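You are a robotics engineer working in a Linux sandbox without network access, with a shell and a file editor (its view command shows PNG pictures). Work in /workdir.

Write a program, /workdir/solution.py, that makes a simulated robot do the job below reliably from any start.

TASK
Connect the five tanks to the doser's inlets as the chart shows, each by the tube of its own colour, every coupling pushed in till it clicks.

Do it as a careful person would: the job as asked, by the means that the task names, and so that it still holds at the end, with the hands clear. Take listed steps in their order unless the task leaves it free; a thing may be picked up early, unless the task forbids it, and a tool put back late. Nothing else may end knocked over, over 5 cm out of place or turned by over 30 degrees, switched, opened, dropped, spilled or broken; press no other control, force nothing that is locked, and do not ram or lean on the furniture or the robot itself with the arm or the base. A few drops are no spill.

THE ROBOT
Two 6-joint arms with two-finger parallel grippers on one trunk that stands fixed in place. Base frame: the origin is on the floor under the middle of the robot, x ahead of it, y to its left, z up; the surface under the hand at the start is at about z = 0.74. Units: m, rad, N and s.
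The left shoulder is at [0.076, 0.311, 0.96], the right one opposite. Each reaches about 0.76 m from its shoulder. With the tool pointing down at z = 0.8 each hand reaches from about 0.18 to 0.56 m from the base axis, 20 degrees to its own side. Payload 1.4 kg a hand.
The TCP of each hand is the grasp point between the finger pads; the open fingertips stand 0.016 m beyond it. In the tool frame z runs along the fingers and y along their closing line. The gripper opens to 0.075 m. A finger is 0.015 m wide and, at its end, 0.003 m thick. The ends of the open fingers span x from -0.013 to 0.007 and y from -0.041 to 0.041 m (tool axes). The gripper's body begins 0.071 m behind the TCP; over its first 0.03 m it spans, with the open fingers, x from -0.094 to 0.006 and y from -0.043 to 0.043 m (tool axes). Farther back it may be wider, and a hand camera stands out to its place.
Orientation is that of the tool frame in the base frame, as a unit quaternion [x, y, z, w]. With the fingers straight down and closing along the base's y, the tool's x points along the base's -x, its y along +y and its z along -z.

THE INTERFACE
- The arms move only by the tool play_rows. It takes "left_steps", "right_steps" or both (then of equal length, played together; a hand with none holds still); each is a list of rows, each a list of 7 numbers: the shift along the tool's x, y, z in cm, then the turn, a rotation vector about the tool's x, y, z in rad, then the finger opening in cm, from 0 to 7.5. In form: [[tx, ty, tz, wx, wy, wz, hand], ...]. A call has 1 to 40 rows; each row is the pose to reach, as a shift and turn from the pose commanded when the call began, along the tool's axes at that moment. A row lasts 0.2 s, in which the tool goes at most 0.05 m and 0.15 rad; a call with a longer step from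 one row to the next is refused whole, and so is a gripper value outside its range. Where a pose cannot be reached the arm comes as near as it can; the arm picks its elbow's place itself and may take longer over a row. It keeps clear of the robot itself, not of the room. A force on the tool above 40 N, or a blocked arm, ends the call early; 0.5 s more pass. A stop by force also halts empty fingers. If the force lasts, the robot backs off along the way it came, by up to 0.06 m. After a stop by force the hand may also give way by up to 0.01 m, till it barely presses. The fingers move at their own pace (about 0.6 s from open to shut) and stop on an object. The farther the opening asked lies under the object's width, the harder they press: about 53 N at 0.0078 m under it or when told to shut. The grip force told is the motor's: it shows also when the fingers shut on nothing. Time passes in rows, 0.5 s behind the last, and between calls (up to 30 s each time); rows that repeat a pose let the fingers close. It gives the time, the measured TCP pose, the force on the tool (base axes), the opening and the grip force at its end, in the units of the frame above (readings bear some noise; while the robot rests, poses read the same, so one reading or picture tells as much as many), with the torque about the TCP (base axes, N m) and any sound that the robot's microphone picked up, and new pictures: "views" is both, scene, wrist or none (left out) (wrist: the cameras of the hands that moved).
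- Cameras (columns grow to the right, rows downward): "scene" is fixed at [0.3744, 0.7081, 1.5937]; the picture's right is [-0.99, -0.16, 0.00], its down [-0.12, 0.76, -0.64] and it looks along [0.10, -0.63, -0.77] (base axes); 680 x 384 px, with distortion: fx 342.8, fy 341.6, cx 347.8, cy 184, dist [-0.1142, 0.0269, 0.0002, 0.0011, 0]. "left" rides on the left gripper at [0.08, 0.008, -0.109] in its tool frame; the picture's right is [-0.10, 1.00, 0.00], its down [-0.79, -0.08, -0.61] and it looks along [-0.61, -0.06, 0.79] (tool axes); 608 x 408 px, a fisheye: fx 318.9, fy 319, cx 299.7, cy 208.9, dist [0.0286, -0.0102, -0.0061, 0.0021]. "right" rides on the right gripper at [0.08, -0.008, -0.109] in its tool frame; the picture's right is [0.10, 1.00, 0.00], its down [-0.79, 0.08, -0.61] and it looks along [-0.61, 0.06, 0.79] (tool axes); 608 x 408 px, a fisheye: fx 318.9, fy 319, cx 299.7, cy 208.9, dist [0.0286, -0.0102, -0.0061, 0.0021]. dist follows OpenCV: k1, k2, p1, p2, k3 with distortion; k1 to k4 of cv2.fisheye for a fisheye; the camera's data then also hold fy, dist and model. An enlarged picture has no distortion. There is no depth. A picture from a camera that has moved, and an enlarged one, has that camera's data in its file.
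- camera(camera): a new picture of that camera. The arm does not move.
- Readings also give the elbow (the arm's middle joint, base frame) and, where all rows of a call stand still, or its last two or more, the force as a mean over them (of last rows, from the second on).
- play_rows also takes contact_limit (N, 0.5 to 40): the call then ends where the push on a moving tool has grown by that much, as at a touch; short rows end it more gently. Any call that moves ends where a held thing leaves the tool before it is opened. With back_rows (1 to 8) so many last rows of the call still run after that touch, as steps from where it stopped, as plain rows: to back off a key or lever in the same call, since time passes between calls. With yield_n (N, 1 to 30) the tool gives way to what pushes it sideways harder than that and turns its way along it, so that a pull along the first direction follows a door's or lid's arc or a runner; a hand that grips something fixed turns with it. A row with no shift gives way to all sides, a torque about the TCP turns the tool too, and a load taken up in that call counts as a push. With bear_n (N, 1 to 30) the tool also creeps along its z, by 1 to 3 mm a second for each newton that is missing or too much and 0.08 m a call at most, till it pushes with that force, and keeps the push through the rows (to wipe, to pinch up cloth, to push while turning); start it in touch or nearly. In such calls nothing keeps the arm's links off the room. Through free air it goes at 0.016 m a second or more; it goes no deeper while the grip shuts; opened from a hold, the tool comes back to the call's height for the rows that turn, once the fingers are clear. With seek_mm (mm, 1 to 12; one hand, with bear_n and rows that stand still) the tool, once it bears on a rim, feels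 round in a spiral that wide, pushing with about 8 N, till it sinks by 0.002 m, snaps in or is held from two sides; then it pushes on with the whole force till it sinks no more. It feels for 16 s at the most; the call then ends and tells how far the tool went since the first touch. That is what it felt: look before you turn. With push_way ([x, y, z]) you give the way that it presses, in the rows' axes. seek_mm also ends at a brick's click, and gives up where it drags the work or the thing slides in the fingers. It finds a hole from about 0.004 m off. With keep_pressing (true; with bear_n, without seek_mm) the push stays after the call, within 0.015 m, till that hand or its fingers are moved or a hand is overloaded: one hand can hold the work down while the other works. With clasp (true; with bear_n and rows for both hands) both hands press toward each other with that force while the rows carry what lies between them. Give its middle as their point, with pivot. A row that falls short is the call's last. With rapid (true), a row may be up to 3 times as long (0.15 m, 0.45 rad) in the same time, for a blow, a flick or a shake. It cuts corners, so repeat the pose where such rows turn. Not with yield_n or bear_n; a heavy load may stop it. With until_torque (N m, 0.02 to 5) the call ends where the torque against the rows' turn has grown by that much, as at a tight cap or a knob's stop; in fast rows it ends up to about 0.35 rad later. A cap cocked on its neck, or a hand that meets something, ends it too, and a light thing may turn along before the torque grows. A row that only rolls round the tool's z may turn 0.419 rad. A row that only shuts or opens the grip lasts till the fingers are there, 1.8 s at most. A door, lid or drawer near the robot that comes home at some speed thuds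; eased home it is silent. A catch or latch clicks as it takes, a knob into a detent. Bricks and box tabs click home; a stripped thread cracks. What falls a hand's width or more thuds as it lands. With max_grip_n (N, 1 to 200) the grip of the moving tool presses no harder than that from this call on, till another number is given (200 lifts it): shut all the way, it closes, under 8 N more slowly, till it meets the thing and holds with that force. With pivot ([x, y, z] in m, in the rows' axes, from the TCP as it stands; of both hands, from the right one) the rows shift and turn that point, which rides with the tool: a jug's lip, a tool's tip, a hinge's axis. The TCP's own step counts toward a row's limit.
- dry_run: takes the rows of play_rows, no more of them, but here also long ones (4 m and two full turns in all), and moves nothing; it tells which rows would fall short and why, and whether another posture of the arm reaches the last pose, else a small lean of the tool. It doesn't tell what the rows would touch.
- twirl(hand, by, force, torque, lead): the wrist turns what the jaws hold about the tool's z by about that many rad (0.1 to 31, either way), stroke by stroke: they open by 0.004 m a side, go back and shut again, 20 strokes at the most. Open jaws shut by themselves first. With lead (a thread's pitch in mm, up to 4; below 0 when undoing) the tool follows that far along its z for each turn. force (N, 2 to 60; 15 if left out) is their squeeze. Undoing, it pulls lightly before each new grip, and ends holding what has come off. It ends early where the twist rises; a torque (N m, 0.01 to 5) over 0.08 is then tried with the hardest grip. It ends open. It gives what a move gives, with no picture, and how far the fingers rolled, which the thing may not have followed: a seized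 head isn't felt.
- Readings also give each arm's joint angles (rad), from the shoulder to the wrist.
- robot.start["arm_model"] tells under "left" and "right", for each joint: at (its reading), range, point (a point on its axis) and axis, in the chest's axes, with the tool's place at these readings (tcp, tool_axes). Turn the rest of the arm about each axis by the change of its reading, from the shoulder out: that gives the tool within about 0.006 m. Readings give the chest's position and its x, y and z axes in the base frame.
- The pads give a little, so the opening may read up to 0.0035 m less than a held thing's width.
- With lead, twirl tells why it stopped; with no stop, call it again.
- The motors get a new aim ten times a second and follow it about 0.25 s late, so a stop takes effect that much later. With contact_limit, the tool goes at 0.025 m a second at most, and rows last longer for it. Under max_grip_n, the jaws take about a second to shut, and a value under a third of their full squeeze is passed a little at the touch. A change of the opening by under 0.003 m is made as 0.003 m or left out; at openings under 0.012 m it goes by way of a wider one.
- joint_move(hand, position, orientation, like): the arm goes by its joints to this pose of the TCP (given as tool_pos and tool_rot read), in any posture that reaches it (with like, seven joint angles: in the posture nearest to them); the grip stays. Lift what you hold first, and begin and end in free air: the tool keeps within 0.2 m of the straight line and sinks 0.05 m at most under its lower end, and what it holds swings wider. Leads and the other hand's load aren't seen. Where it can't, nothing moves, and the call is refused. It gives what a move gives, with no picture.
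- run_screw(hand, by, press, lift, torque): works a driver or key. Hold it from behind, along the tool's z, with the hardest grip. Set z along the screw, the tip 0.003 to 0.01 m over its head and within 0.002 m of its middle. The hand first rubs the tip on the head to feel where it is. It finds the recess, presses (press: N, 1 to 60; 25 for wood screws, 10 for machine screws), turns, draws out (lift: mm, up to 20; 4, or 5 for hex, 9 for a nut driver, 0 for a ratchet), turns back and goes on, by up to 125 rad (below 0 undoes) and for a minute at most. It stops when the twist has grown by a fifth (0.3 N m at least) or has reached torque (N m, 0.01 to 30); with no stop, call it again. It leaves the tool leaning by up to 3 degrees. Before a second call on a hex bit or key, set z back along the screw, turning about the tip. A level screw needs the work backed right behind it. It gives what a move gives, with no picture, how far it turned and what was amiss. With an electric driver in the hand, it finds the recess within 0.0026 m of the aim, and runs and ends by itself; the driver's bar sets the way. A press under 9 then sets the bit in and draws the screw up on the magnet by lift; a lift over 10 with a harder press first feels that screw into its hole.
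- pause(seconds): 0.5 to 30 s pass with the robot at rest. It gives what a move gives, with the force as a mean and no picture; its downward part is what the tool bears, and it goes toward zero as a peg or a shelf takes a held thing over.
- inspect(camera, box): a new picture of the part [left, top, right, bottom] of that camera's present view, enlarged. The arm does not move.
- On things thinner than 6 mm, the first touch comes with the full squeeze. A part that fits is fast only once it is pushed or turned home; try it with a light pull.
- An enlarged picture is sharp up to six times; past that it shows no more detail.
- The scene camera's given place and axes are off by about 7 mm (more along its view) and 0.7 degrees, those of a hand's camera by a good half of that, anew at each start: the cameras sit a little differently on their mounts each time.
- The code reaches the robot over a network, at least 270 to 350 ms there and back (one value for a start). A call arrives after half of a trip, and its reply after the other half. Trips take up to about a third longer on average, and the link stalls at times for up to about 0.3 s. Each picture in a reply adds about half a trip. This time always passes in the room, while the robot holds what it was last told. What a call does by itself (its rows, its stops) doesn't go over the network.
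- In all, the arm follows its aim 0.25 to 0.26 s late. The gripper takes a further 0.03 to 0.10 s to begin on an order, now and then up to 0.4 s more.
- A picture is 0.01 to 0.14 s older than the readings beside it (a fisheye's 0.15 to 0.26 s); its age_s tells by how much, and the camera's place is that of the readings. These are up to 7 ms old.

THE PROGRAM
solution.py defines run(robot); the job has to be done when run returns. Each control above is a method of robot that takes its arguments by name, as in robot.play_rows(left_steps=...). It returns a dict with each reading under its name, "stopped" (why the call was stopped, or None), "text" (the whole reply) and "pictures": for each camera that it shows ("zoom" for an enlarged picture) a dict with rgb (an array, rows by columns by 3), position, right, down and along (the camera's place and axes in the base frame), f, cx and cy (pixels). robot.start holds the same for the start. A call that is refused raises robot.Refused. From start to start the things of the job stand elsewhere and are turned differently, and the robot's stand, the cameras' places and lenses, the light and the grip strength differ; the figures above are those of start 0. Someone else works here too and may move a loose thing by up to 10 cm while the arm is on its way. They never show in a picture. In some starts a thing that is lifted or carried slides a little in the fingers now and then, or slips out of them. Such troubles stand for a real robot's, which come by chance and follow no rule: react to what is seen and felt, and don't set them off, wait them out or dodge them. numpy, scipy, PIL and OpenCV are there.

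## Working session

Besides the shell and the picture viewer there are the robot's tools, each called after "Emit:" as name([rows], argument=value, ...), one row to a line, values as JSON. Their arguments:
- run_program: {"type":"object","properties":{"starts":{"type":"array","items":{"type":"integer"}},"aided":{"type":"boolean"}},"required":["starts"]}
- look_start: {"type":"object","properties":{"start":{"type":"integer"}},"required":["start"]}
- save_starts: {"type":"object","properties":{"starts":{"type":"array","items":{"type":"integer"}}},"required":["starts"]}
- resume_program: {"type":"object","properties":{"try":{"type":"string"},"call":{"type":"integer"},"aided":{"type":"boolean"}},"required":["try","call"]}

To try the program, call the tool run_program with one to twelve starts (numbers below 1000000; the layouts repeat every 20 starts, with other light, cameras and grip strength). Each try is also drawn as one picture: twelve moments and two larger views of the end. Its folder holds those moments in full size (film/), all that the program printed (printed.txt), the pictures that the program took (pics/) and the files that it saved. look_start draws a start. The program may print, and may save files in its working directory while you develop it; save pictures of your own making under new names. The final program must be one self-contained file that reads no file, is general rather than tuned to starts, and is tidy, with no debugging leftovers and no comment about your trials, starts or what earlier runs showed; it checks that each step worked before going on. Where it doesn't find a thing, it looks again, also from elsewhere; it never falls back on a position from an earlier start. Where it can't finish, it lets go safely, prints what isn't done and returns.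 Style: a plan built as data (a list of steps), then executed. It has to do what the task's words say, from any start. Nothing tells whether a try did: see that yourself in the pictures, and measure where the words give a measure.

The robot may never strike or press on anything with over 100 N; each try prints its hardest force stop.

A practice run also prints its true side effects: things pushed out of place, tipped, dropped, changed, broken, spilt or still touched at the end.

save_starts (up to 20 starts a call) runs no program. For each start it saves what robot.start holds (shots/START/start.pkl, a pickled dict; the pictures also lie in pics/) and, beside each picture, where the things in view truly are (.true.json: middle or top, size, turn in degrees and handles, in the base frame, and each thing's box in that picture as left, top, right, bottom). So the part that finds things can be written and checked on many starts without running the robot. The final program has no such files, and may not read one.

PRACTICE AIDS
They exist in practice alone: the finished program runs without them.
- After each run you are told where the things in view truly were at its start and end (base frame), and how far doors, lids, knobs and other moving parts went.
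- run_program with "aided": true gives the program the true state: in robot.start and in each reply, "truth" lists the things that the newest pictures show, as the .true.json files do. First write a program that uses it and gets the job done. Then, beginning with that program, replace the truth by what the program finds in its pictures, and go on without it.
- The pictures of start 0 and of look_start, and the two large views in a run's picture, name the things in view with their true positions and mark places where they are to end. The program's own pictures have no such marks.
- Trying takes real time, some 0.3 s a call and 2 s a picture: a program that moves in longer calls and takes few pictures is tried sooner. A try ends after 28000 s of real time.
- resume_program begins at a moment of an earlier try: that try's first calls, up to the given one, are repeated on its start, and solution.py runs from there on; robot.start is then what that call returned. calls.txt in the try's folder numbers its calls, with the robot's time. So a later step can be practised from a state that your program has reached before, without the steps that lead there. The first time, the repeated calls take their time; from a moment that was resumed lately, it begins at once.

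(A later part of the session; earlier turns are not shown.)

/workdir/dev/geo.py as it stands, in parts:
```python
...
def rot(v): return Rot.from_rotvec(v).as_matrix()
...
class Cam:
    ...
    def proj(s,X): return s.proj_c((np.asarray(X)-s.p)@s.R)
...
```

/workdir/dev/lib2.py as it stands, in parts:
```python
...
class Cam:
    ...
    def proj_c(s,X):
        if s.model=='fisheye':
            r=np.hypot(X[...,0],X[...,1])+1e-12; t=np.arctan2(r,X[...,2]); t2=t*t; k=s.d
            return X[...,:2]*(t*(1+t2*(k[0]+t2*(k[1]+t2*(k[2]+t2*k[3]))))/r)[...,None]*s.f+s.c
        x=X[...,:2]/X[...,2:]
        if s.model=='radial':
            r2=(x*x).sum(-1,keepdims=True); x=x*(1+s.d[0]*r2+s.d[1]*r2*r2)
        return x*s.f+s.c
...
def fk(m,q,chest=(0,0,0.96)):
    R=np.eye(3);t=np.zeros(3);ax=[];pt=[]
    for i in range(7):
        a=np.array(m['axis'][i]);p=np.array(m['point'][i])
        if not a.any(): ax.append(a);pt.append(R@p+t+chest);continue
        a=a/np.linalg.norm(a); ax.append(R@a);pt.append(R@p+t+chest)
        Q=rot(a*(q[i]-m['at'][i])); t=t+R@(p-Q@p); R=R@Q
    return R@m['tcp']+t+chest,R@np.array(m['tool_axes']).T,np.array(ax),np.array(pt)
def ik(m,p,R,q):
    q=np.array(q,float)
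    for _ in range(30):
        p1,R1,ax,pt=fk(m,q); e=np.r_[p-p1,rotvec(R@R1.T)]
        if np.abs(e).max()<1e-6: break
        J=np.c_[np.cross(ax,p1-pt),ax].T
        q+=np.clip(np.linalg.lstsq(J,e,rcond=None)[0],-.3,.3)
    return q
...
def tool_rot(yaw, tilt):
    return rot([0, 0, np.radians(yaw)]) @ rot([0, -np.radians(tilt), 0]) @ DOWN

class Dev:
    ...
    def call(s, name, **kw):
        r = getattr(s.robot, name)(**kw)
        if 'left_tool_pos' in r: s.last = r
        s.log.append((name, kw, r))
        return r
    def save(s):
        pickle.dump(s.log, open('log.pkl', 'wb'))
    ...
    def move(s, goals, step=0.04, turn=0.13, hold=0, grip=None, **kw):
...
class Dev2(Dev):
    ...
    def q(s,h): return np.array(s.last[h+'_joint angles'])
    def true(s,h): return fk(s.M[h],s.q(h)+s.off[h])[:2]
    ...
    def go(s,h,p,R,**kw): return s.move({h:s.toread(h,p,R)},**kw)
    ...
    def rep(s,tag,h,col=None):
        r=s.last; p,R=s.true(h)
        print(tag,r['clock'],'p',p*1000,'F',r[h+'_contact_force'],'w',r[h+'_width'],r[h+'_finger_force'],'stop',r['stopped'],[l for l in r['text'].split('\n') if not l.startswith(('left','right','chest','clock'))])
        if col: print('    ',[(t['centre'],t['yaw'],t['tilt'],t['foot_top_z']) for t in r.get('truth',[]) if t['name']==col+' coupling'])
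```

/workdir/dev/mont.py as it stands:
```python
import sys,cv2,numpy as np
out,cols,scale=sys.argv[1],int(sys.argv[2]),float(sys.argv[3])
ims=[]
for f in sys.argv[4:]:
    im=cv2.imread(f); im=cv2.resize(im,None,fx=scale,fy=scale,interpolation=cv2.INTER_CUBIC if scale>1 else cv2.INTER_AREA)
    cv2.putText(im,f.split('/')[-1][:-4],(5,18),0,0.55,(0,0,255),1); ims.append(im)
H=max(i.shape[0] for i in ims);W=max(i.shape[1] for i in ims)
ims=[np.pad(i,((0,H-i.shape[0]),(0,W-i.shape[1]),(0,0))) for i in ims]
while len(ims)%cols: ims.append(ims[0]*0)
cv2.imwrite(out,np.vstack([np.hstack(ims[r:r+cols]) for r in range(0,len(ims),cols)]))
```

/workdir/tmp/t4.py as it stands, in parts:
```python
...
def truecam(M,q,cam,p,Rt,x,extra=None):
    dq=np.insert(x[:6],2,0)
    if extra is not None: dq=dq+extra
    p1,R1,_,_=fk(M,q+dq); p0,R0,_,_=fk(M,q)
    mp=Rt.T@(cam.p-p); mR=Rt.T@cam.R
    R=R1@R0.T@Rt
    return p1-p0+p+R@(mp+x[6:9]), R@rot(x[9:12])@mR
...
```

```bash
cd /workdir/runs/005_start0; cat calls.txt | tr '\n' ';'; ls pics/*.png | xargs -n1 basename | tr '\n' ' '; cd pics; python3 /workdir/dev/mont.py /workdir/tmp/a.jpg 4 0.8 *zoom.png $(ls *left.png | tail -1) $(ls *scene.png | tail -1)
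```

```text
1 3.9 s play_rows;2 4.6 s inspect;3 7.0 s play_rows;4 7.3 s inspect;5 7.8 s inspect;6 11.4 s play_rows;7 11.7 s inspect;8 14.2 s play_rows;9 14.6 s inspect;10 18.2 s play_rows;11 21.3 s play_rows;12 22.9 s play_rows;13 24.1 s play_rows;14 25.4 s play_rows;15 25.9 s inspect;16 29.2 s play_rows;17 29.6 s inspect;18 32.0 s play_rows;19 32.5 s inspect;20 34.3 s play_rows;21 35.0 s inspect;22 39.2 s play_rows;23 40.7 s play_rows;24 41.9 s play_rows;25 43.2 s play_rows;26 43.8 s inspect;000_left.png 000_right.png 000_scene.png 001_left.png 001_right.png 002_zoom.png 005_zoom.png 006_zoom.png 008_zoom.png 011_zoom.png 013_left.png 017_left.png 018_zoom.png 019_left.png 021_zoom.png 022_left.png 023_zoom.png 024_left.png 024_scene.png 025_zoom.png 026_left.png 026_scene.png 029_left.png 030_zoom.png 
```

View /workdir/tmp/a.jpg

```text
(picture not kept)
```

```bash
cd /workdir; python3 -c "
import cv2
a=cv2.imread('runs/005_start0/pics/026_scene.png')[40:340,220:520]
cv2.imwrite('tmp/a.jpg',cv2.resize(a,None,fx=3,fy=3,interpolation=cv2.INTER_CUBIC))"
cat > dev/e4.py <<'EOF'
def run(robot):
    d = Dev2(robot); h='left'; R=tool_rot(0,35)
    L=pickle.load(open('/workdir/runs/005_start0/log.pkl','rb'))
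    d.grip[h]=0
    def cpl():
        t=[t for t in d.last['truth'] if t['name']=='purple coupling' and t['centre'][1]>0][0]; return np.array(t['centre'])
    d.move({h:d.cmd[h]},hold=1,views='wrist'); d.rep('begin',h,'purple')
    for goal in ([0.465,0.1125,0.788],[0.470,0.1125,0.788],[0.470,0.1125,0.788]):
        d.go(h,d.true(h)[0]*0+fk(d.M[h],ik(d.M[h],*d.cmd[h],d.q(h))+d.off[h])[0]+(goal-cpl()),R,hold=2,views='wrist'); d.rep('aim',h,'purple')
    d.call('inspect', camera=h, box=[240, 110, 360, 230])
    d.go('right',[0.43,-0.02,0.83],tool_rot(75,45),hold=2,views='wrist')
    d.call('inspect', camera='right', box=[200, 90, 400, 290])
    for k in range(14):
        d.move({h:(d.cmd[h][0]+[0.003,0,0],d.cmd[h][1])},hold=2); d.rep('push',h,'purple')
        if k%3==1: d.call('inspect', camera='right', box=[230, 110, 370, 250])
        if d.last['stopped']: break
    d.save()
EOF
cat dev/lib2.py dev/e4.py > solution.py
```

```text
(no output)
```

View /workdir/tmp/a.jpg

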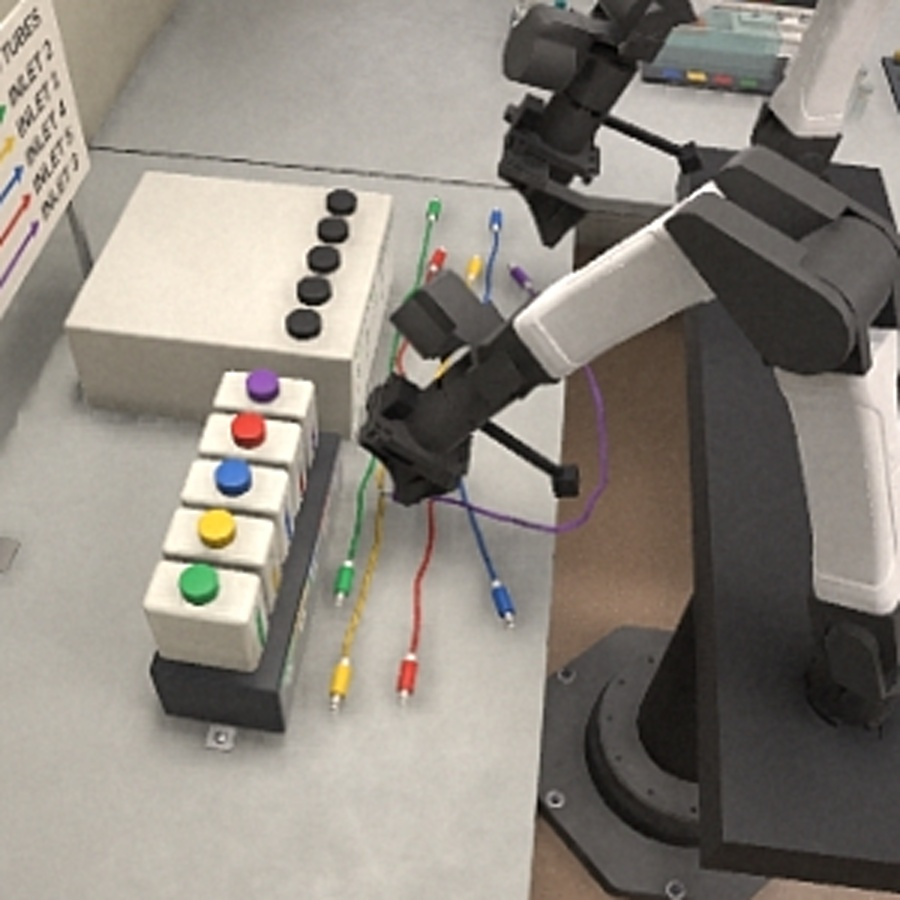

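Emit:
resume_program(try="runs/005_start0", call=25, aided=true)

```text
start 0: the program ran to its end; ended at 77 s after 26 calls; force stops 0; side effects: purple feed a is still touched; picture: runs/006_start0/film.png
truly, at the start (base frame, m): green tube middle [0.478, -0.095, 0.743]; green coupling middle [0.483, 0.198, 0.747], turned -1.0 degrees; green coupling middle [0.471, -0.388, 0.747], turned -1.0 degrees; yellow tube middle [0.446, 0.011, 0.744]; yellow coupling middle [0.467, 0.302, 0.747], turned -2.0 degrees; yellow coupling middle [0.407, -0.279, 0.747], turned -6.0 degrees; blue tube middle [0.382, -0.088, 0.743]; blue coupling middle [0.33, 0.195, 0.747], turned 24.0 degrees; blue coupling middle [0.388, -0.38, 0.747], turned 3.0 degrees; red tube middle [0.438, -0.001, 0.743]; red coupling middle [0.409, 0.287, 0.747], turned -1.0 degrees; red coupling middle [0.454, -0.287, 0.747], turned -10.0 degrees; purple tube middle [0.382, 0.16, 0.744]; purple coupling middle [0.421, 0.45, 0.747], turned -7.0 degrees; purple coupling middle [0.348, -0.13, 0.747], turned -4.0 degrees
truly, at the end (base frame, m): green tube middle [0.478, -0.095, 0.743]; green coupling middle [0.483, 0.198, 0.747], turned -1.0 degrees; yellow tube middle [0.446, 0.011, 0.744]; yellow coupling middle [0.467, 0.302, 0.747], turned -2.0 degrees; blue tube middle [0.382, -0.088, 0.743]; blue coupling middle [0.33, 0.195, 0.748], turned 23.0 degrees; red tube middle [0.438, -0.001, 0.743]; red coupling middle [0.409, 0.287, 0.747], turned -1.0 degrees; purple tube middle [0.305, -0.031, 0.746]; purple coupling middle [0.478, 0.115, 0.778], turned -90.0 degrees
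95]), ([0.349, -0.273, 0.748], 38.0, 89, [0.737, 0.758])]
push 57.1 p [474.7 115.3 799.3] F [-1.3, 0.8, 0.2] w 0.0133 52.3 stop None []
     [([0.476, 0.113, 0.788], -90.0, 90, [0.778, 0.797]), ([0.349, -0.273, 0.748], 38.0, 90, [0.737, 0.758])]
push 59.0 p [478.6 115.5 799.1] F [-0.7, 1.0, 0.6] w 0.0133 52.9 stop None []
     [([0.479, 0.113, 0.788], -90.0, 91, [0.779, 0.797]), ([0.349, -0.273, 0.748], 38.0, 90, [0.737, 0.758])]
push 60.5 p [479.7 114.7 799.3] F [-2.5, 0.3, -0.1] w 0.0133 53.7 stop None []
     [([0.48, 0.113, 0.787], -90.0, 90, [0.778, 0.796]), ([0.349, -0.273, 0.748], 38.0, 90, [0.737, 0.758])]
push 61.9 p [479.6 114.7 797.4] F [-2.2, 0.9, 0.5] w 0.0133 53.4 stop None []
     [([0.48, 0.113, 0.785], -90.0, 90, [0.776, 0.794]), ([0.349, -0.273, 0.748], 38.0, 90, [0.737, 0.758])]
push 63.8 p [479.5 114.9 796.2] F [-1.2, 0.5, 0.6] w 0.0133 53.0 stop None []
     [([0.48, 0.113, 0.784], -90.0, 89, [0.775, 0.794]), ([0.349, -0.273, 0.748], 38.0, 90, [0.737, 0.758])]
push 65.3 p [479.9 114.9 794. ] F [-3.2, 0.7, 0.0] w 0.0133 53.1 stop None []
     [([0.48, 0.113, 0.782], -90.0, 88, [0.773, 0.792]), ([0.349, -0.273, 0.748], 38.0, 90, [0.737, 0.758])]
push 66.7 p [480.3 115.5 793.6] F [-3.8, 1.3, -0.4] w 0.0133 52.6 stop None []
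     [([0.48, 0.113, 0.781], -90.0, 88, [0.771, 0.791]), ([0.349, -0.273, 0.748], 38.0, 90, [0.737, 0.758])]
push 68.7 p [480.7 115.2 792.3] F [-4.6, 0.7, 0.7] w 0.0133 52.6 stop None []
     [([0.48, 0.114, 0.779], -90.0, 87, [0.769, 0.789]), ([0.349, -0.273, 0.748], 38.0, 90, [0.737, 0.758])]
push 70.2 p [481.  115.7 791.3] F [-4.3, -0.1, 0.2] w 0.0133 52.8 stop None []
     [([0.48, 0.114, 0.778], -90.0, 87, [0.768, 0.788]), ([0.349, -0.273, 0.748], 38.0, 90, [0.737, 0.758])]
push 71.6 p [481.4 116.1 790.1] F [-4.4, -0.8, 0.8] w 0.0133 52.9 stop None []
     [([0.48, 0.114, 0.777], -90.0, 86, [0.766, 0.787]), ([0.349, -0.273, 0.748], 38.0, 90, [0.737, 0.758])]
push 73.5 p [481.4 116.1 790. ] F [-12.0, 1.1, 3.6] w 0.0133 52.9 stop None []
     [([0.48, 0.114, 0.777], -90.0, 86, [0.766, 0.788]), ([0.349, -0.273, 0.748], 38.0, 90, [0.737, 0.758])]
push 75.0 p [479.9 116.8 790. ] F [-12.9, 1.4, 3.2] w 0.0133 52.8 stop None []
     [([0.478, 0.115, 0.777], -90.0, 85, [0.767, 0.788]), ([0.349, -0.273, 0.748], 38.0, 90, [0.737, 0.758])]
push 76.4 p [479.  117.3 790.2] F [-14.8, 1.1, 5.4] w 0.0133 52.4 stop None []
     [([0.478, 0.115, 0.778], -90.0, 85, [0.767, 0.789]), ([0.349, -0.273, 0.748], 38.0, 90, [0.737, 0.758])]
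```

```bash
cd /workdir/runs/006_start0; grep -v '^  *\[' printed.txt | head -8 | cut -c1-150; cd pics; python3 /workdir/dev/mont.py /workdir/tmp/a.jpg 3 0.8 $(ls *zoom.png | tail -7 | head -6)
```

```text
begin 44.8 p [443.7 116.3 791.6] F [0.0, -0.4, 0.0] w 0.0133 53.0 stop None []
aim 46.3 p [463.4 117.6 804.9] F [-1.4, 0.4, -0.1] w 0.0133 53.4 stop None []
aim 47.9 p [469.6 114.2 802.8] F [-1.0, 0.8, 0.0] w 0.0133 52.8 stop None []
aim 49.5 p [468.5 114.8 799.4] F [-0.8, 0.6, 1.3] w 0.0133 52.5 stop None []
push 55.7 p [469.7 115.3 798.2] F [-0.9, 0.3, 0.7] w 0.0133 52.8 stop None []
push 57.1 p [474.7 115.3 799.3] F [-1.3, 0.8, 0.2] w 0.0133 52.3 stop None []
push 59.0 p [478.6 115.5 799.1] F [-0.7, 1.0, 0.6] w 0.0133 52.9 stop None []
push 60.5 p [479.7 114.7 799.3] F [-2.5, 0.3, -0.1] w 0.0133 53.7 stop None []
```

View /workdir/tmp/a.jpg

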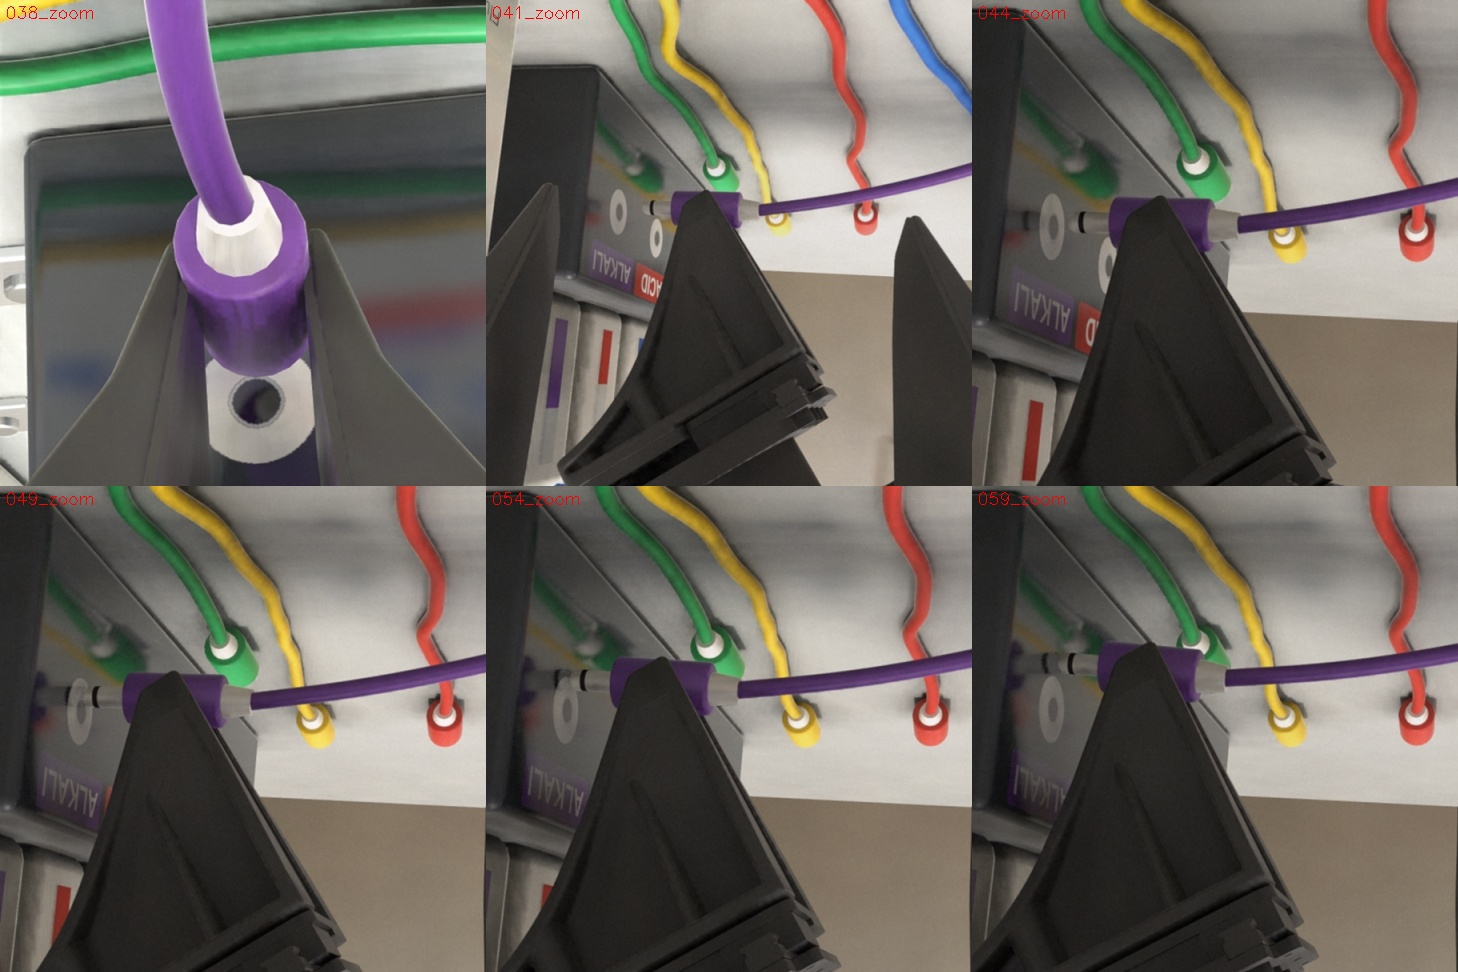

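```bash
cd /workdir; cat > tmp/t7.py <<'EOF'
import sys; sys.path.insert(0,'dev')
from geo import *
np.set_printoptions(precision=1,suppress=True,linewidth=200)
L=pickle.load(open('runs/006_start0/log.pkl','rb')); h='left'; s=L[0][2]; print([k for k in s if 'model' in k])
M=pickle.load(open('shots/0/start.pkl','rb'))['arm_model'][h]
p=np.array(s[h+'_tool_pos']);R=Rot.from_quat(s[h+'_tool_rot']).as_matrix()
for n,kw,r in L[1:]:
    if h+'_steps' not in kw: continue
    row=np.array(kw[h+'_steps'][-1]); p=p+R@row[:3]/100; R=R@rot(row[3:6]); q=np.array(r[h+'_joint angles'])
    qc=ik(M,p,R,q); p1,R1,ax,pt=fk(M,q); J=np.c_[np.cross(ax,p1-pt),ax].T
    W=np.r_[r[h+'_contact_force'],r[h+'_torque']]
    print((qc-q)[[0,1,3,4,5,6]]*1000,np.array2string((-J.T@W)[[0,1,3,4,5,6]],precision=2),W[:3],W[3:].round(2).tolist())
print((J.T@[1,0,0,0,0,0]).round(3).tolist())
EOF
python3 tmp/t7.py
```

```text
['arm_model']
[ 1.  -1.   1.  -1.4  0.8  0.4] [-0.17  0.04  0.09  0.05  0.06 -0.  ] [ 0.  -0.4  0. ] [0.0, -0.01, -0.02]
[ 3.7 17.6 -5.7 -9.2 -5.7  1.6] [-0.12 -0.27 -0.58 -0.33  0.07  0.03] [-1.4  0.4 -0.1] [-0.02, 0.01, -0.03]
[  4.3  25.3  -6.3 -13.   -5.4   2.1] [ 0.17 -0.16 -0.44 -0.24 -0.03 -0.02] [-1.   0.8  0. ] [-0.06, -0.02, 0.03]
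[  3.2  23.9  -2.4 -23.8  -5.9   1.2] [ 0.1   0.39 -0.02 -0.12 -0.09  0.03] [-0.8  0.6  1.3] [0.01, -0.01, 0.0]
[  1.7  25.5 -10.8 -18.9  -7.6  -0.1] [ 0.01  0.11 -0.2  -0.18 -0.02 -0.03] [-0.9  0.3  0.7] [0.0, 0.03, 0.05]
[  3.2  25.1  -8.4 -14.8  -9.3  -1.3] [ 0.11 -0.16 -0.52 -0.32 -0.06  0.02] [-1.3  0.8  0.2] [0.0, -0.01, 0.02]
[  3.7  23.8  -9.1  -9.7 -11.   -1.4] [ 0.27  0.09 -0.24 -0.19 -0.12  0.06] [-0.7  1.   0.6] [0.0, -0.01, -0.02]
[  0.3  26.6 -11.9 -13.5 -10.6  -0.5] [-0.31 -0.41 -0.9  -0.52  0.03  0.03] [-2.5  0.3 -0.1] [0.06, -0.06, 0.02]
[ -2.1  25.4 -13.9 -22.2  -9.3  -3.6] [-0.02 -0.13 -0.71 -0.45 -0.05  0.04] [-2.2  0.9  0.5] [0.01, -0.07, 0.01]
[ -3.4  26.2 -17.  -30.8  -4.9  -1.6] [-0.03  0.06 -0.31 -0.23 -0.03  0.04] [-1.2  0.5  0.6] [0.01, -0.03, -0.02]
[ -4.7  23.1 -17.2 -39.3  -1.5  -2.6] [-0.24 -0.51 -1.18 -0.69  0.06 -0.01] [-3.2  0.7  0. ] [0.0, -0.04, 0.05]
[ -4.9  26.1 -21.6 -45.7   2.   -0.5] [-0.12 -0.84 -1.61 -0.93  0.04  0.03] [-3.8  1.3 -0.4] [-0.01, -0.02, 0.03]
[ -6.1  26.1 -24.1 -52.    7.4   0.6] [-0.53 -0.44 -1.47 -0.94  0.14  0.02] [-4.6  0.7  0.7] [0.01, -0.04, 0.02]
[ -7.2  27.1 -27.7 -59.2   7.9  -2.3] [-0.82 -0.56 -1.38 -0.85  0.3  -0.01] [-4.3 -0.1  0.2] [-0.02, -0.01, 0.0]
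[ -8.4  26.3 -27.5 -70.3   9.3  -2.1] [-1.13 -0.25 -1.12 -0.75  0.4  -0.05] [-4.4 -0.8  0.8] [-0.03, -0.02, 0.0]
[-11.4  30.5 -33.4 -76.3   7.8  -6.9] [-1.56  0.6  -2.3  -1.38  0.08 -0.18] [-12.    1.1   3.6] [-0.09, -1.09, 0.16]
[-14.5  35.7 -37.5 -93.2   6.3  -9.6] [-1.49  0.44 -2.58 -1.46 -0.03 -0.27] [-12.9   1.4   3.2] [-0.08, -1.3, 0.26]
[ -17.5   42.   -44.8 -103.     4.9  -12.3] [-1.97  1.3  -2.4  -1.53 -0.01 -0.26] [-14.8   1.1   5.4] [-0.06, -1.52, 0.24]
[-0.18, -0.157, 0.0, -0.339, -0.21, 0.065, 0.0]
```

```bash
cd /workdir; cat > dev/sil.py <<'EOF'
from geo import *
from scipy.ndimage import map_coordinates
HUE={'red':5,'yellow':46,'green':132,'blue':218,'purple':285}
def unit(v): return v/np.linalg.norm(v,axis=-1,keepdims=True)
def chroma(rgb,colour):
    f=rgb.astype(np.float32); r,g,b=f[...,0],f[...,1],f[...,2]
    return {'red':r-1.0*np.maximum(g,b)-np.abs(g-b),'yellow':np.minimum(r,1.3*g)-b,'green':g-np.maximum(r,b),'blue':np.minimum(b-r,2.5*(g-r)+8),'purple':np.minimum(1.5*(r-g),b-g)}[colour]
RAD,HALF,FIL=0.0075,0.015,0.0008
def outline(eye,c,u,n=48):
    e1=unit(np.cross(u,[0.01,0.02,1]));e2=np.cross(u,e1); a=np.arange(n)*2*np.pi/n
    N=np.outer(np.cos(a),e1)+np.outer(np.sin(a),e2); X=[];M=[];S=[]
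    for sg in (-1,1):
        P=c+sg*(HALF-FIL)*u+(RAD-FIL)*N; v=P-eye
        keep=((N*v).sum(1)<0)!=(sg*(v@u)<0)
        m=unit(np.cross(np.cross(u,N),v)); m*=np.sign((m*(N+sg*u)).sum(1))[:,None]
        X.append((P+FIL*m)[keep]);M.append(m[keep]);S.append(np.full(keep.sum(),sg*(HALF-FIL)))
    w=eye-c; w=w-u*(w@u); D=np.linalg.norm(w); w=w/D
    if D>RAD*1.5:
        s=np.linspace(-HALF+0.002,HALF-0.002,n//4)
        for sg in(-1,1):
            m=w*RAD/D+sg*np.cross(u,w)*np.sqrt(1-(RAD/D)**2)
            X.append(c+np.outer(s,u)+RAD*m);M.append(np.tile(m,(len(s),1)));S.append(s)
    return np.vstack(X),np.vstack(M),np.concatenate(S)
def fit_sleeve(cam,colour,c,u,prior,reach=(0.004,0.0025,0.0015,0.001,0.0007),dbg=None):
    K=cv2.GaussianBlur(chroma(cam.rgb,colour),(0,0),0.8)
    for rng in reach:
        X,M,S=outline(cam.p,c,u); px=np.linalg.norm(c-cam.p)/cam.f[0]; rng=max(rng,2.5*px)
        t=np.arange(-rng,rng+1e-9,max(px/2,rng/25)); P=X[:,None]+t[None,:,None]*M[:,None]; uv=cam.proj(P)
        v=map_coordinates(K,[uv[...,1],uv[...,0]],order=1,mode='nearest'); g=v[:,:-2]-v[:,2:]; g=np.maximum(g,0)
        j=(g*np.exp(-0.5*(t[1:-1]/rng)**2)).argmax(1); i=np.arange(len(j)); jj=np.clip(j,1,g.shape[1]-2)
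        a,b,d=g[i,jj-1],g[i,jj],g[i,jj+1]; off=np.clip((a-d)/(2*np.minimum(a-2*b+d,-1e-6)),-1,1)
        E=X+(t[jj+1]+off*(t[1]-t[0]))[:,None]*M; ray=unit(E-cam.p); m=unit(M-ray*(M*ray).sum(1)[:,None])
        w=np.clip(b/(np.percentile(b,75)+1e-6),0,1)*(j==jj); sig=max(0.5*px,0.0001,rng/8)
        e1=unit(np.cross(u,[0,0,1]));e2=np.cross(u,e1)
        def res(x):
            c1=c+x[:3]; u1=unit(u+x[3]*e1+x[4]*e2); um=m@u1
            return (m@(c1-cam.p)+S*um+(RAD-FIL)*np.sqrt(1-um**2)+FIL)/sig,prior(c1,u1)
        x=np.zeros(5)
        for _ in range(6):
            r,pr=res(x); f0=np.r_[r,pr]; J=np.array([(np.concatenate(res(x+1e-6*e))-f0)/1e-6 for e in np.eye(5)]).T
            W=np.r_[w*0.5/np.sqrt(1+(r/1.5)**2),np.ones(len(pr))]
            x-=np.linalg.lstsq(J*W[:,None],f0*W,rcond=None)[0]
        r,_=res(x); c=c+x[:3]; u=unit(u+x[3]*e1+x[4]*e2)
    good=(np.abs(r)<2.5)&(w>0.25)
    if dbg is not None:
        for q,k in zip(cam.proj(E),good): cv2.circle(dbg,tuple((q*16).astype(int)),16,(0,255,0) if k else (255,0,0),-1,cv2.LINE_AA,4)
    return c,u,good.mean(),cam.proj(E),m,S,good
EOF
cat > tmp/t8.py <<'EOF'
import sys,json; sys.path.insert(0,'dev')
from sil import *
np.set_printoptions(precision=2,suppress=True,linewidth=200)
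out=[]
for run,idx in (('005_start0',(19,21,26)),('006_start0',(5,))):
  L=pickle.load(open(f'runs/{run}/log.pkl','rb'))
  for i in idx:
    cam=Cam(L[i][2]['pictures']['zoom']); r=L[i-1][2]; p=np.array(r['left_tool_pos']);R=Rot.from_quat(r['left_tool_rot']).as_matrix()
    u0=R@[-np.cos(.61),0,np.sin(.61)]; c0=p+R@[0.006,0,0.009]; dbg=cam.rgb.copy()
    c,u,q,*_=fit_sleeve(cam,'purple',c0,u0,lambda c,u:np.r_[(c-c0)/0.01,(u-u0)/0.2],dbg=dbg)
    ul=R.T@u; print(run,i,R.T@(c-p)*1000,np.degrees(np.arctan2(ul[2],-ul[0])).round(1),np.degrees(ul[1]).round(1),q); out.append(dbg[250:,150:500,::-1])
cv2.imwrite('tmp/a.jpg',np.hstack(out))
EOF
python3 tmp/t8.py
```

```text
005_start0 19 [-1.88  1.06 20.05] 36.9 0.0 0.6666666666666666
005_start0 21 [-2.13  1.34 20.37] 37.0 0.0 0.6666666666666666
005_start0 26 [-1.11  1.29 19.88] 36.6 0.1 0.6527777777777778
006_start0 5 [-1.04  1.45 19.92] 36.7 0.0 0.6805555555555556
```

View /workdir/tmp/a.jpg

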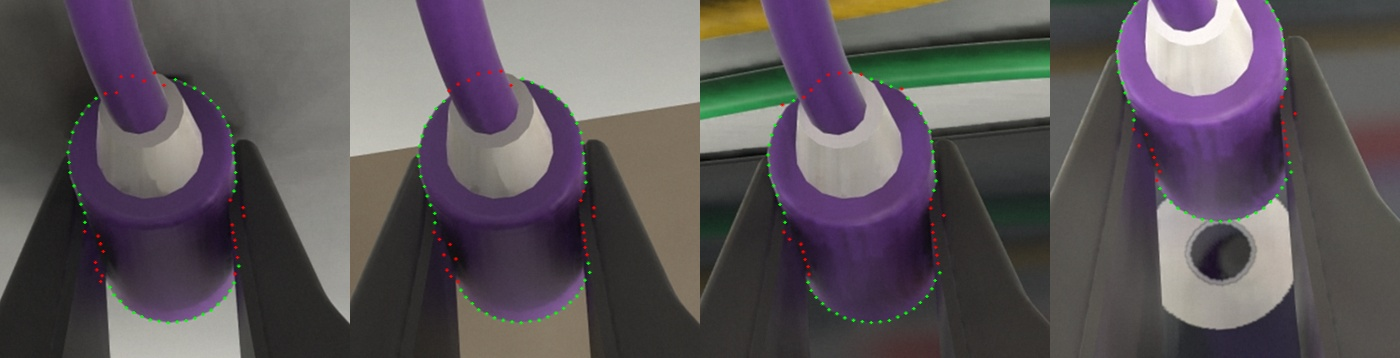

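```bash
cd /workdir; cat > tmp/t9.py <<'EOF'
import sys; sys.path.insert(0,'dev'); sys.path.insert(0,'tmp')
from t4 import *
from sil import fit_sleeve
D=pickle.load(open('tmp/D2.pkl','rb')); OUT={}
for run in ('004_start0','004_start5','004_start13'):
    L=pickle.load(open(f'runs/{run}/log.pkl','rb')); x=D[run]; obs=[]
    for hi,h in enumerate(('left','right')):
        d=D[run,h]
        for i in range(1,31):
            v=d['V'][i]; cam=Cam(L[i][2]['pictures'][h]); cam.p,cam.R=truecam(d['M'],v['q'],v['cam'],v['p'],v['Rt'],x[12*hi:12*hi+12])
            X=[];U=[];K=[];US=[]
            for col,P,u in d['TS']:
                c0=P-0.002*u; uv=cam.proj(c0)
                if not(20<uv[0]<588 and 12<uv[1]<155 or (15<uv[1]<230 and (25<uv[0]<130 or 480<uv[0]<583))) or np.linalg.norm(c0-cam.p)>0.42: continue
                ray=(c0-cam.p)/np.linalg.norm(c0-cam.p)
                c,u1,q,*_=fit_sleeve(cam,col,c0,u,lambda c,w:np.r_[(c-c0)/0.01,(c-c0)@ray/0.0005,(w-u)/0.02])
                if q>0.7: X.append(c0);U.append(cam.proj(c))
            for k in range(2):
                g=x[24+5*k:29+5*k]; S=np.array([g[0],g[1],g[3]])+np.outer(2-np.arange(5),[-np.sin(g[2]),np.cos(g[2]),0])*g[4]
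                for j,s in enumerate(S):
                    if len(v['H'])==0 or (s-cam.p)@cam.R[:,2]<0: continue
                    e=np.linalg.norm(v['H']-cam.proj(s),axis=1)
                    if e.min()<6: K.append((k,j));US.append(v['H'][e.argmin()])
            cam.rgb=None
            obs.append(dict(h=hi,i=i,cam=cam,X=np.array(X).reshape(-1,3),U=np.array(U+US).reshape(-1,2),K=np.array(K,int).reshape(-1,2),v=v,qprev=d['V'][i-1]['q'],M=d['M']))
    OUT[run]=obs
    use=[o for o in obs if len(o['X'])>=3 and len(o['K'])>=4]
    def sock(g,K): 
        G=g.reshape(2,5)[K[:,0]]; t=(2-K[:,1])*G[:,4]; return np.c_[G[:,0]-np.sin(G[:,2])*t,G[:,1]+np.cos(G[:,2])*t,G[:,3]]
    def f(y):
        return np.concatenate([(o['cam'].proj_c((np.vstack([o['X'],sock(y[:10],o['K'])])-o['cam'].p-y[10+6*n:13+6*n])@(rot(y[13+6*n:16+6*n])@o['cam'].R))-o['U']).ravel() for n,o in enumerate(use)])
    s=least_squares(f,np.r_[x[24:],np.zeros(6*len(use))],loss='soft_l1',f_scale=0.3,x_scale=0.01,max_nfev=25)
    np.set_printoptions(precision=2)
    print(run,len(use),np.percentile(np.abs(s.fun),[50,90]),'\n',s.x[:10].reshape(2,5)*[1000,1000,57.3,1000,1000])
    OUT[run,'g']=s.x[:10]
pickle.dump(OUT,open('tmp/B.pkl','wb'))
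EOF
time python3 tmp/t9.py
```

```text
Traceback (most recent call last):
  File "/workdir/tmp/t9.py", line 32, in <module>
    s=least_squares(f,np.r_[x[24:],np.zeros(6*len(use))],loss='soft_l1',f_scale=0.3,x_scale=0.01,max_nfev=25)
  File "/workdir/tmp/t9.py", line 31, in f
    return np.concatenate([(o['cam'].proj_c((np.vstack([o['X'],sock(y[:10],o['K'])])-o['cam'].p-y[10+6*n:13+6*n])@(rot(y[13+6*n:16+6*n])@o['cam'].R))-o['U']).ravel() for n,o in enumerate(use)])
           ~~~~~~~~~~~~~~^^^^^^^^^^^^^^^^^^^^^^^^^^^^^^^^^^^^^^^^^^^^^^^^^^^^^^^^^^^^^^^^^^^^^^^^^^^^^^^^^^^^^^^^^^^^^^^^^^^^^^^^^^^^^^^^^^^^^^^^^^^^^^^^^^^^^^^^^^^^^^^^^^^^^^^^^^^^^^^^^^^^^^^^
ValueError: need at least one array to concatenate

real	0m3.185s
user	0m2.760s
sys	0m0.565s
```

```bash
cd /workdir; cat > tmp/t10.py <<'EOF'
import sys; sys.path.insert(0,'dev'); sys.path.insert(0,'tmp')
from t4 import *
from sil import fit_sleeve
D=pickle.load(open('tmp/D2.pkl','rb'));run='004_start0'
L=pickle.load(open(f'runs/{run}/log.pkl','rb')); x=D[run]; out=[]
for hi,h in enumerate(('left','right')):
  d=D[run,h]
  for i in (5,12):
    v=d['V'][i]; cam=Cam(L[i][2]['pictures'][h]); cam.p,cam.R=truecam(d['M'],v['q'],v['cam'],v['p'],v['Rt'],x[12*hi:12*hi+12])
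    for col,P,u in d['TS']:
        c0=P-0.002*u; uv=cam.proj(c0)
        if not(30<uv[0]<578 and 30<uv[1]<160): continue
        ray=(c0-cam.p)/np.linalg.norm(c0-cam.p)
        c,u1,q,E,m,S,good=fit_sleeve(cam,col,c0,u,lambda c,w:np.r_[(c-c0)/0.01,(c-c0)@ray/0.0005,(w-u)/0.02])
        a,b=uv.astype(int)-30; im=cv2.resize(cam.rgb[b:b+60,a:a+60],None,fx=4,fy=4,interpolation=cv2.INTER_CUBIC)[...,::-1].copy()
        for e,g in zip(E,good): cv2.circle(im,tuple(((e-[a,b]+.5)*4).astype(int)),1,(255,255,0) if g else (0,0,0),-1)
        cv2.putText(im,f'{q:.2f}',(3,15),0,.5,(0,0,255)); out.append(im)
out=out[:12]
cv2.imwrite('tmp/a.jpg',np.vstack([np.hstack(out[:6]),np.hstack(out[6:12])]))
EOF
python3 tmp/t10.py
```

```text
(no output)
```

View /workdir/tmp/a.jpg

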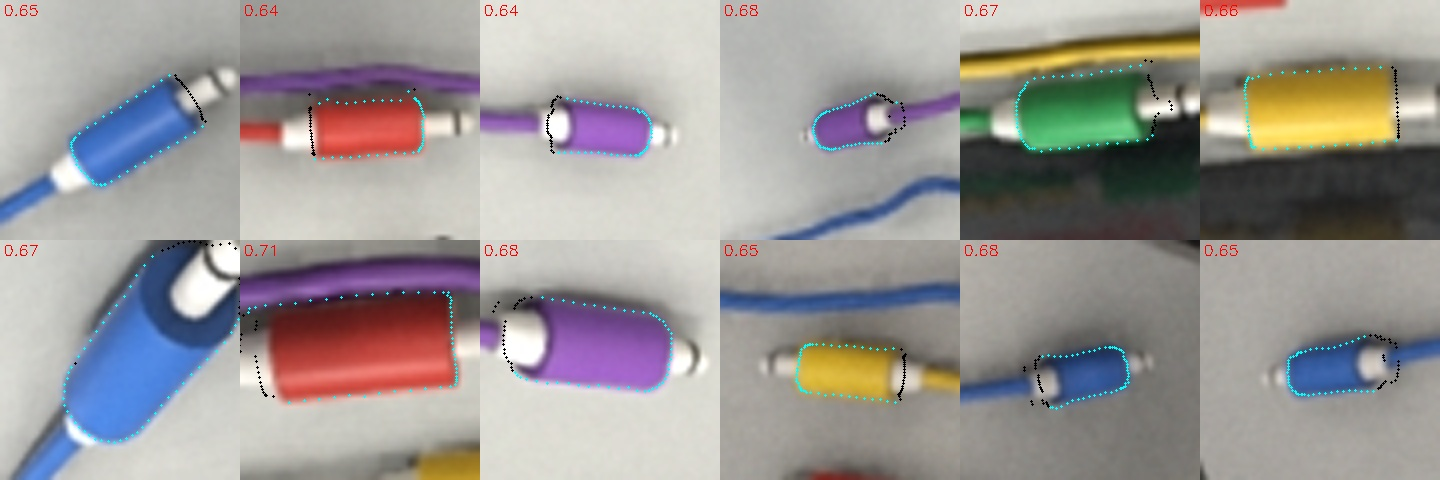

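```bash
cd /workdir; cat > tmp/t11.py <<'EOF'
import sys; sys.path.insert(0,'dev'); sys.path.insert(0,'tmp')
from t4 import *
import sil
from scipy.ndimage import map_coordinates
D=pickle.load(open('tmp/D2.pkl','rb'));run='004_start0'
L=pickle.load(open(f'runs/{run}/log.pkl','rb')); x=D[run]; out=[]; sil.HALF=0.014; prof=[]
for hi,h in enumerate(('left','right')):
  d=D[run,h]
  for i in range(8,18):
    v=d['V'][i]; cam=Cam(L[i][2]['pictures'][h]); cam.p,cam.R=truecam(d['M'],v['q'],v['cam'],v['p'],v['Rt'],x[12*hi:12*hi+12])
    for col,P,u in d['TS']:
        c0=P-0.002*u; uv=cam.proj(c0); ray=(c0-cam.p)/np.linalg.norm(c0-cam.p)
        if not(60<uv[0]<548 and 25<uv[1]<150) or abs(ray@u)>0.25 or np.linalg.norm(c0-cam.p)>0.2: continue
        c,u1,q,E,m,S,good=sil.fit_sleeve(cam,col,c0,u,lambda c,w:np.r_[(c-c0)/0.01,(c-c0)@ray/0.0003,(w-u)/0.02])
        e=np.cross(u1,ray); e/=np.linalg.norm(e); s=np.arange(-30,35,0.1)/1000; t=np.arange(-10,10,0.1)/1000
        G=cam.proj(c+s[None,:,None]*u1+t[:,None,None]*e).astype(np.float32); im=cv2.remap(cam.rgb,G[...,0],G[...,1],cv2.INTER_CUBIC)[...,::-1].copy()
        for k in range(-30,35,2): cv2.line(im,(300+k*10,0),(300+k*10,14 if k%10==0 else 6),(0,0,0))
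        for k in (-14,14): cv2.line(im,(300+k*10,0),(300+k*10,200),(255,255,0))
        for k in (25,175): cv2.line(im,(0,k),(650,k),(255,255,0))
        cv2.putText(im,f'{q:.2f} {ray@u:.2f}',(3,190),0,.5,(0,0,255)); out.append(im)
print(len(out)); out=(out*2)[:6]
cv2.imwrite('tmp/a.jpg',np.vstack([np.hstack(out[:2]),np.hstack(out[2:4]),np.hstack(out[4:6])]))
EOF
python3 tmp/t11.py
```

```text
0Traceback (most recent call last):
  File "/workdir/tmp/t11.py", line 22, in <module>
    cv2.imwrite('tmp/a.jpg',np.vstack([np.hstack(out[:2]),np.hstack(out[2:4]),np.hstack(out[4:6])]))
                                       ~~~~~~~~~^^^^^^^^^
    return _nx.concatenate(arrs, 1, dtype=dtype, casting=casting)
           ~~~~~~~~~~~~~~~^^^^^^^^^^^^^^^^^^^^^^^^^^^^^^^^^^^^^^^
ValueError: need at least one array to concatenate
```

View /workdir/tmp/a.jpg

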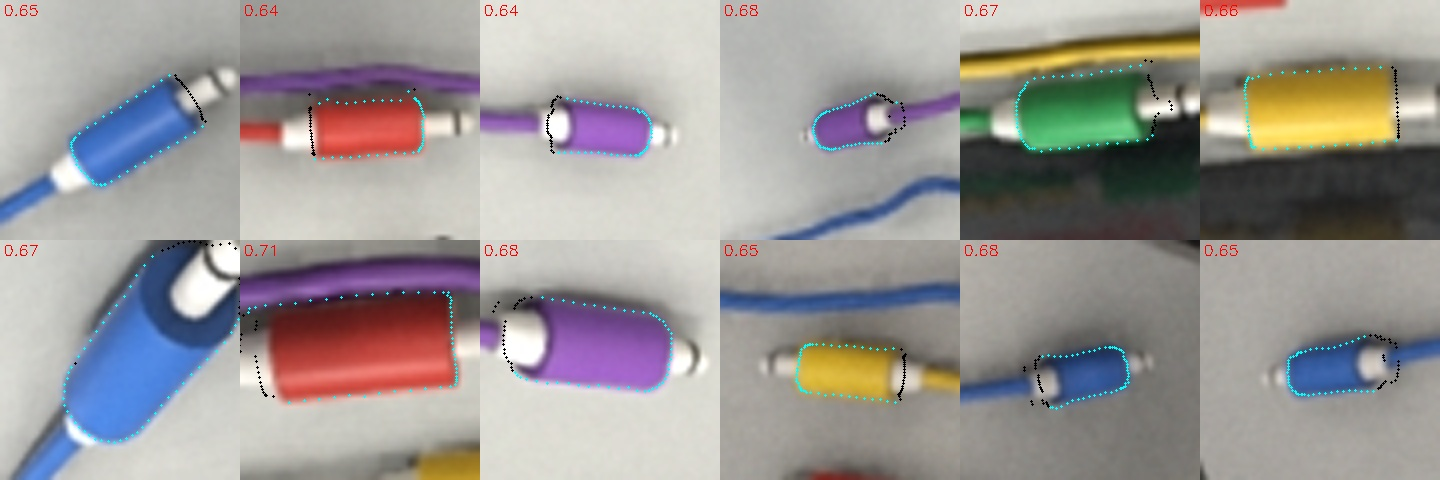

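```bash
cd /workdir; sed -i 's/abs(ray@u)>0.25 or np.linalg.norm(c0-cam.p)>0.2/abs(ray@u)>0.33 or np.linalg.norm(c0-cam.p)>0.24/; s/25<uv\[1\]<150/12<uv[1]<160/; s/range(8,18)/range(2,31)/' tmp/t11.py; python3 tmp/t11.py
```

```text
15
```

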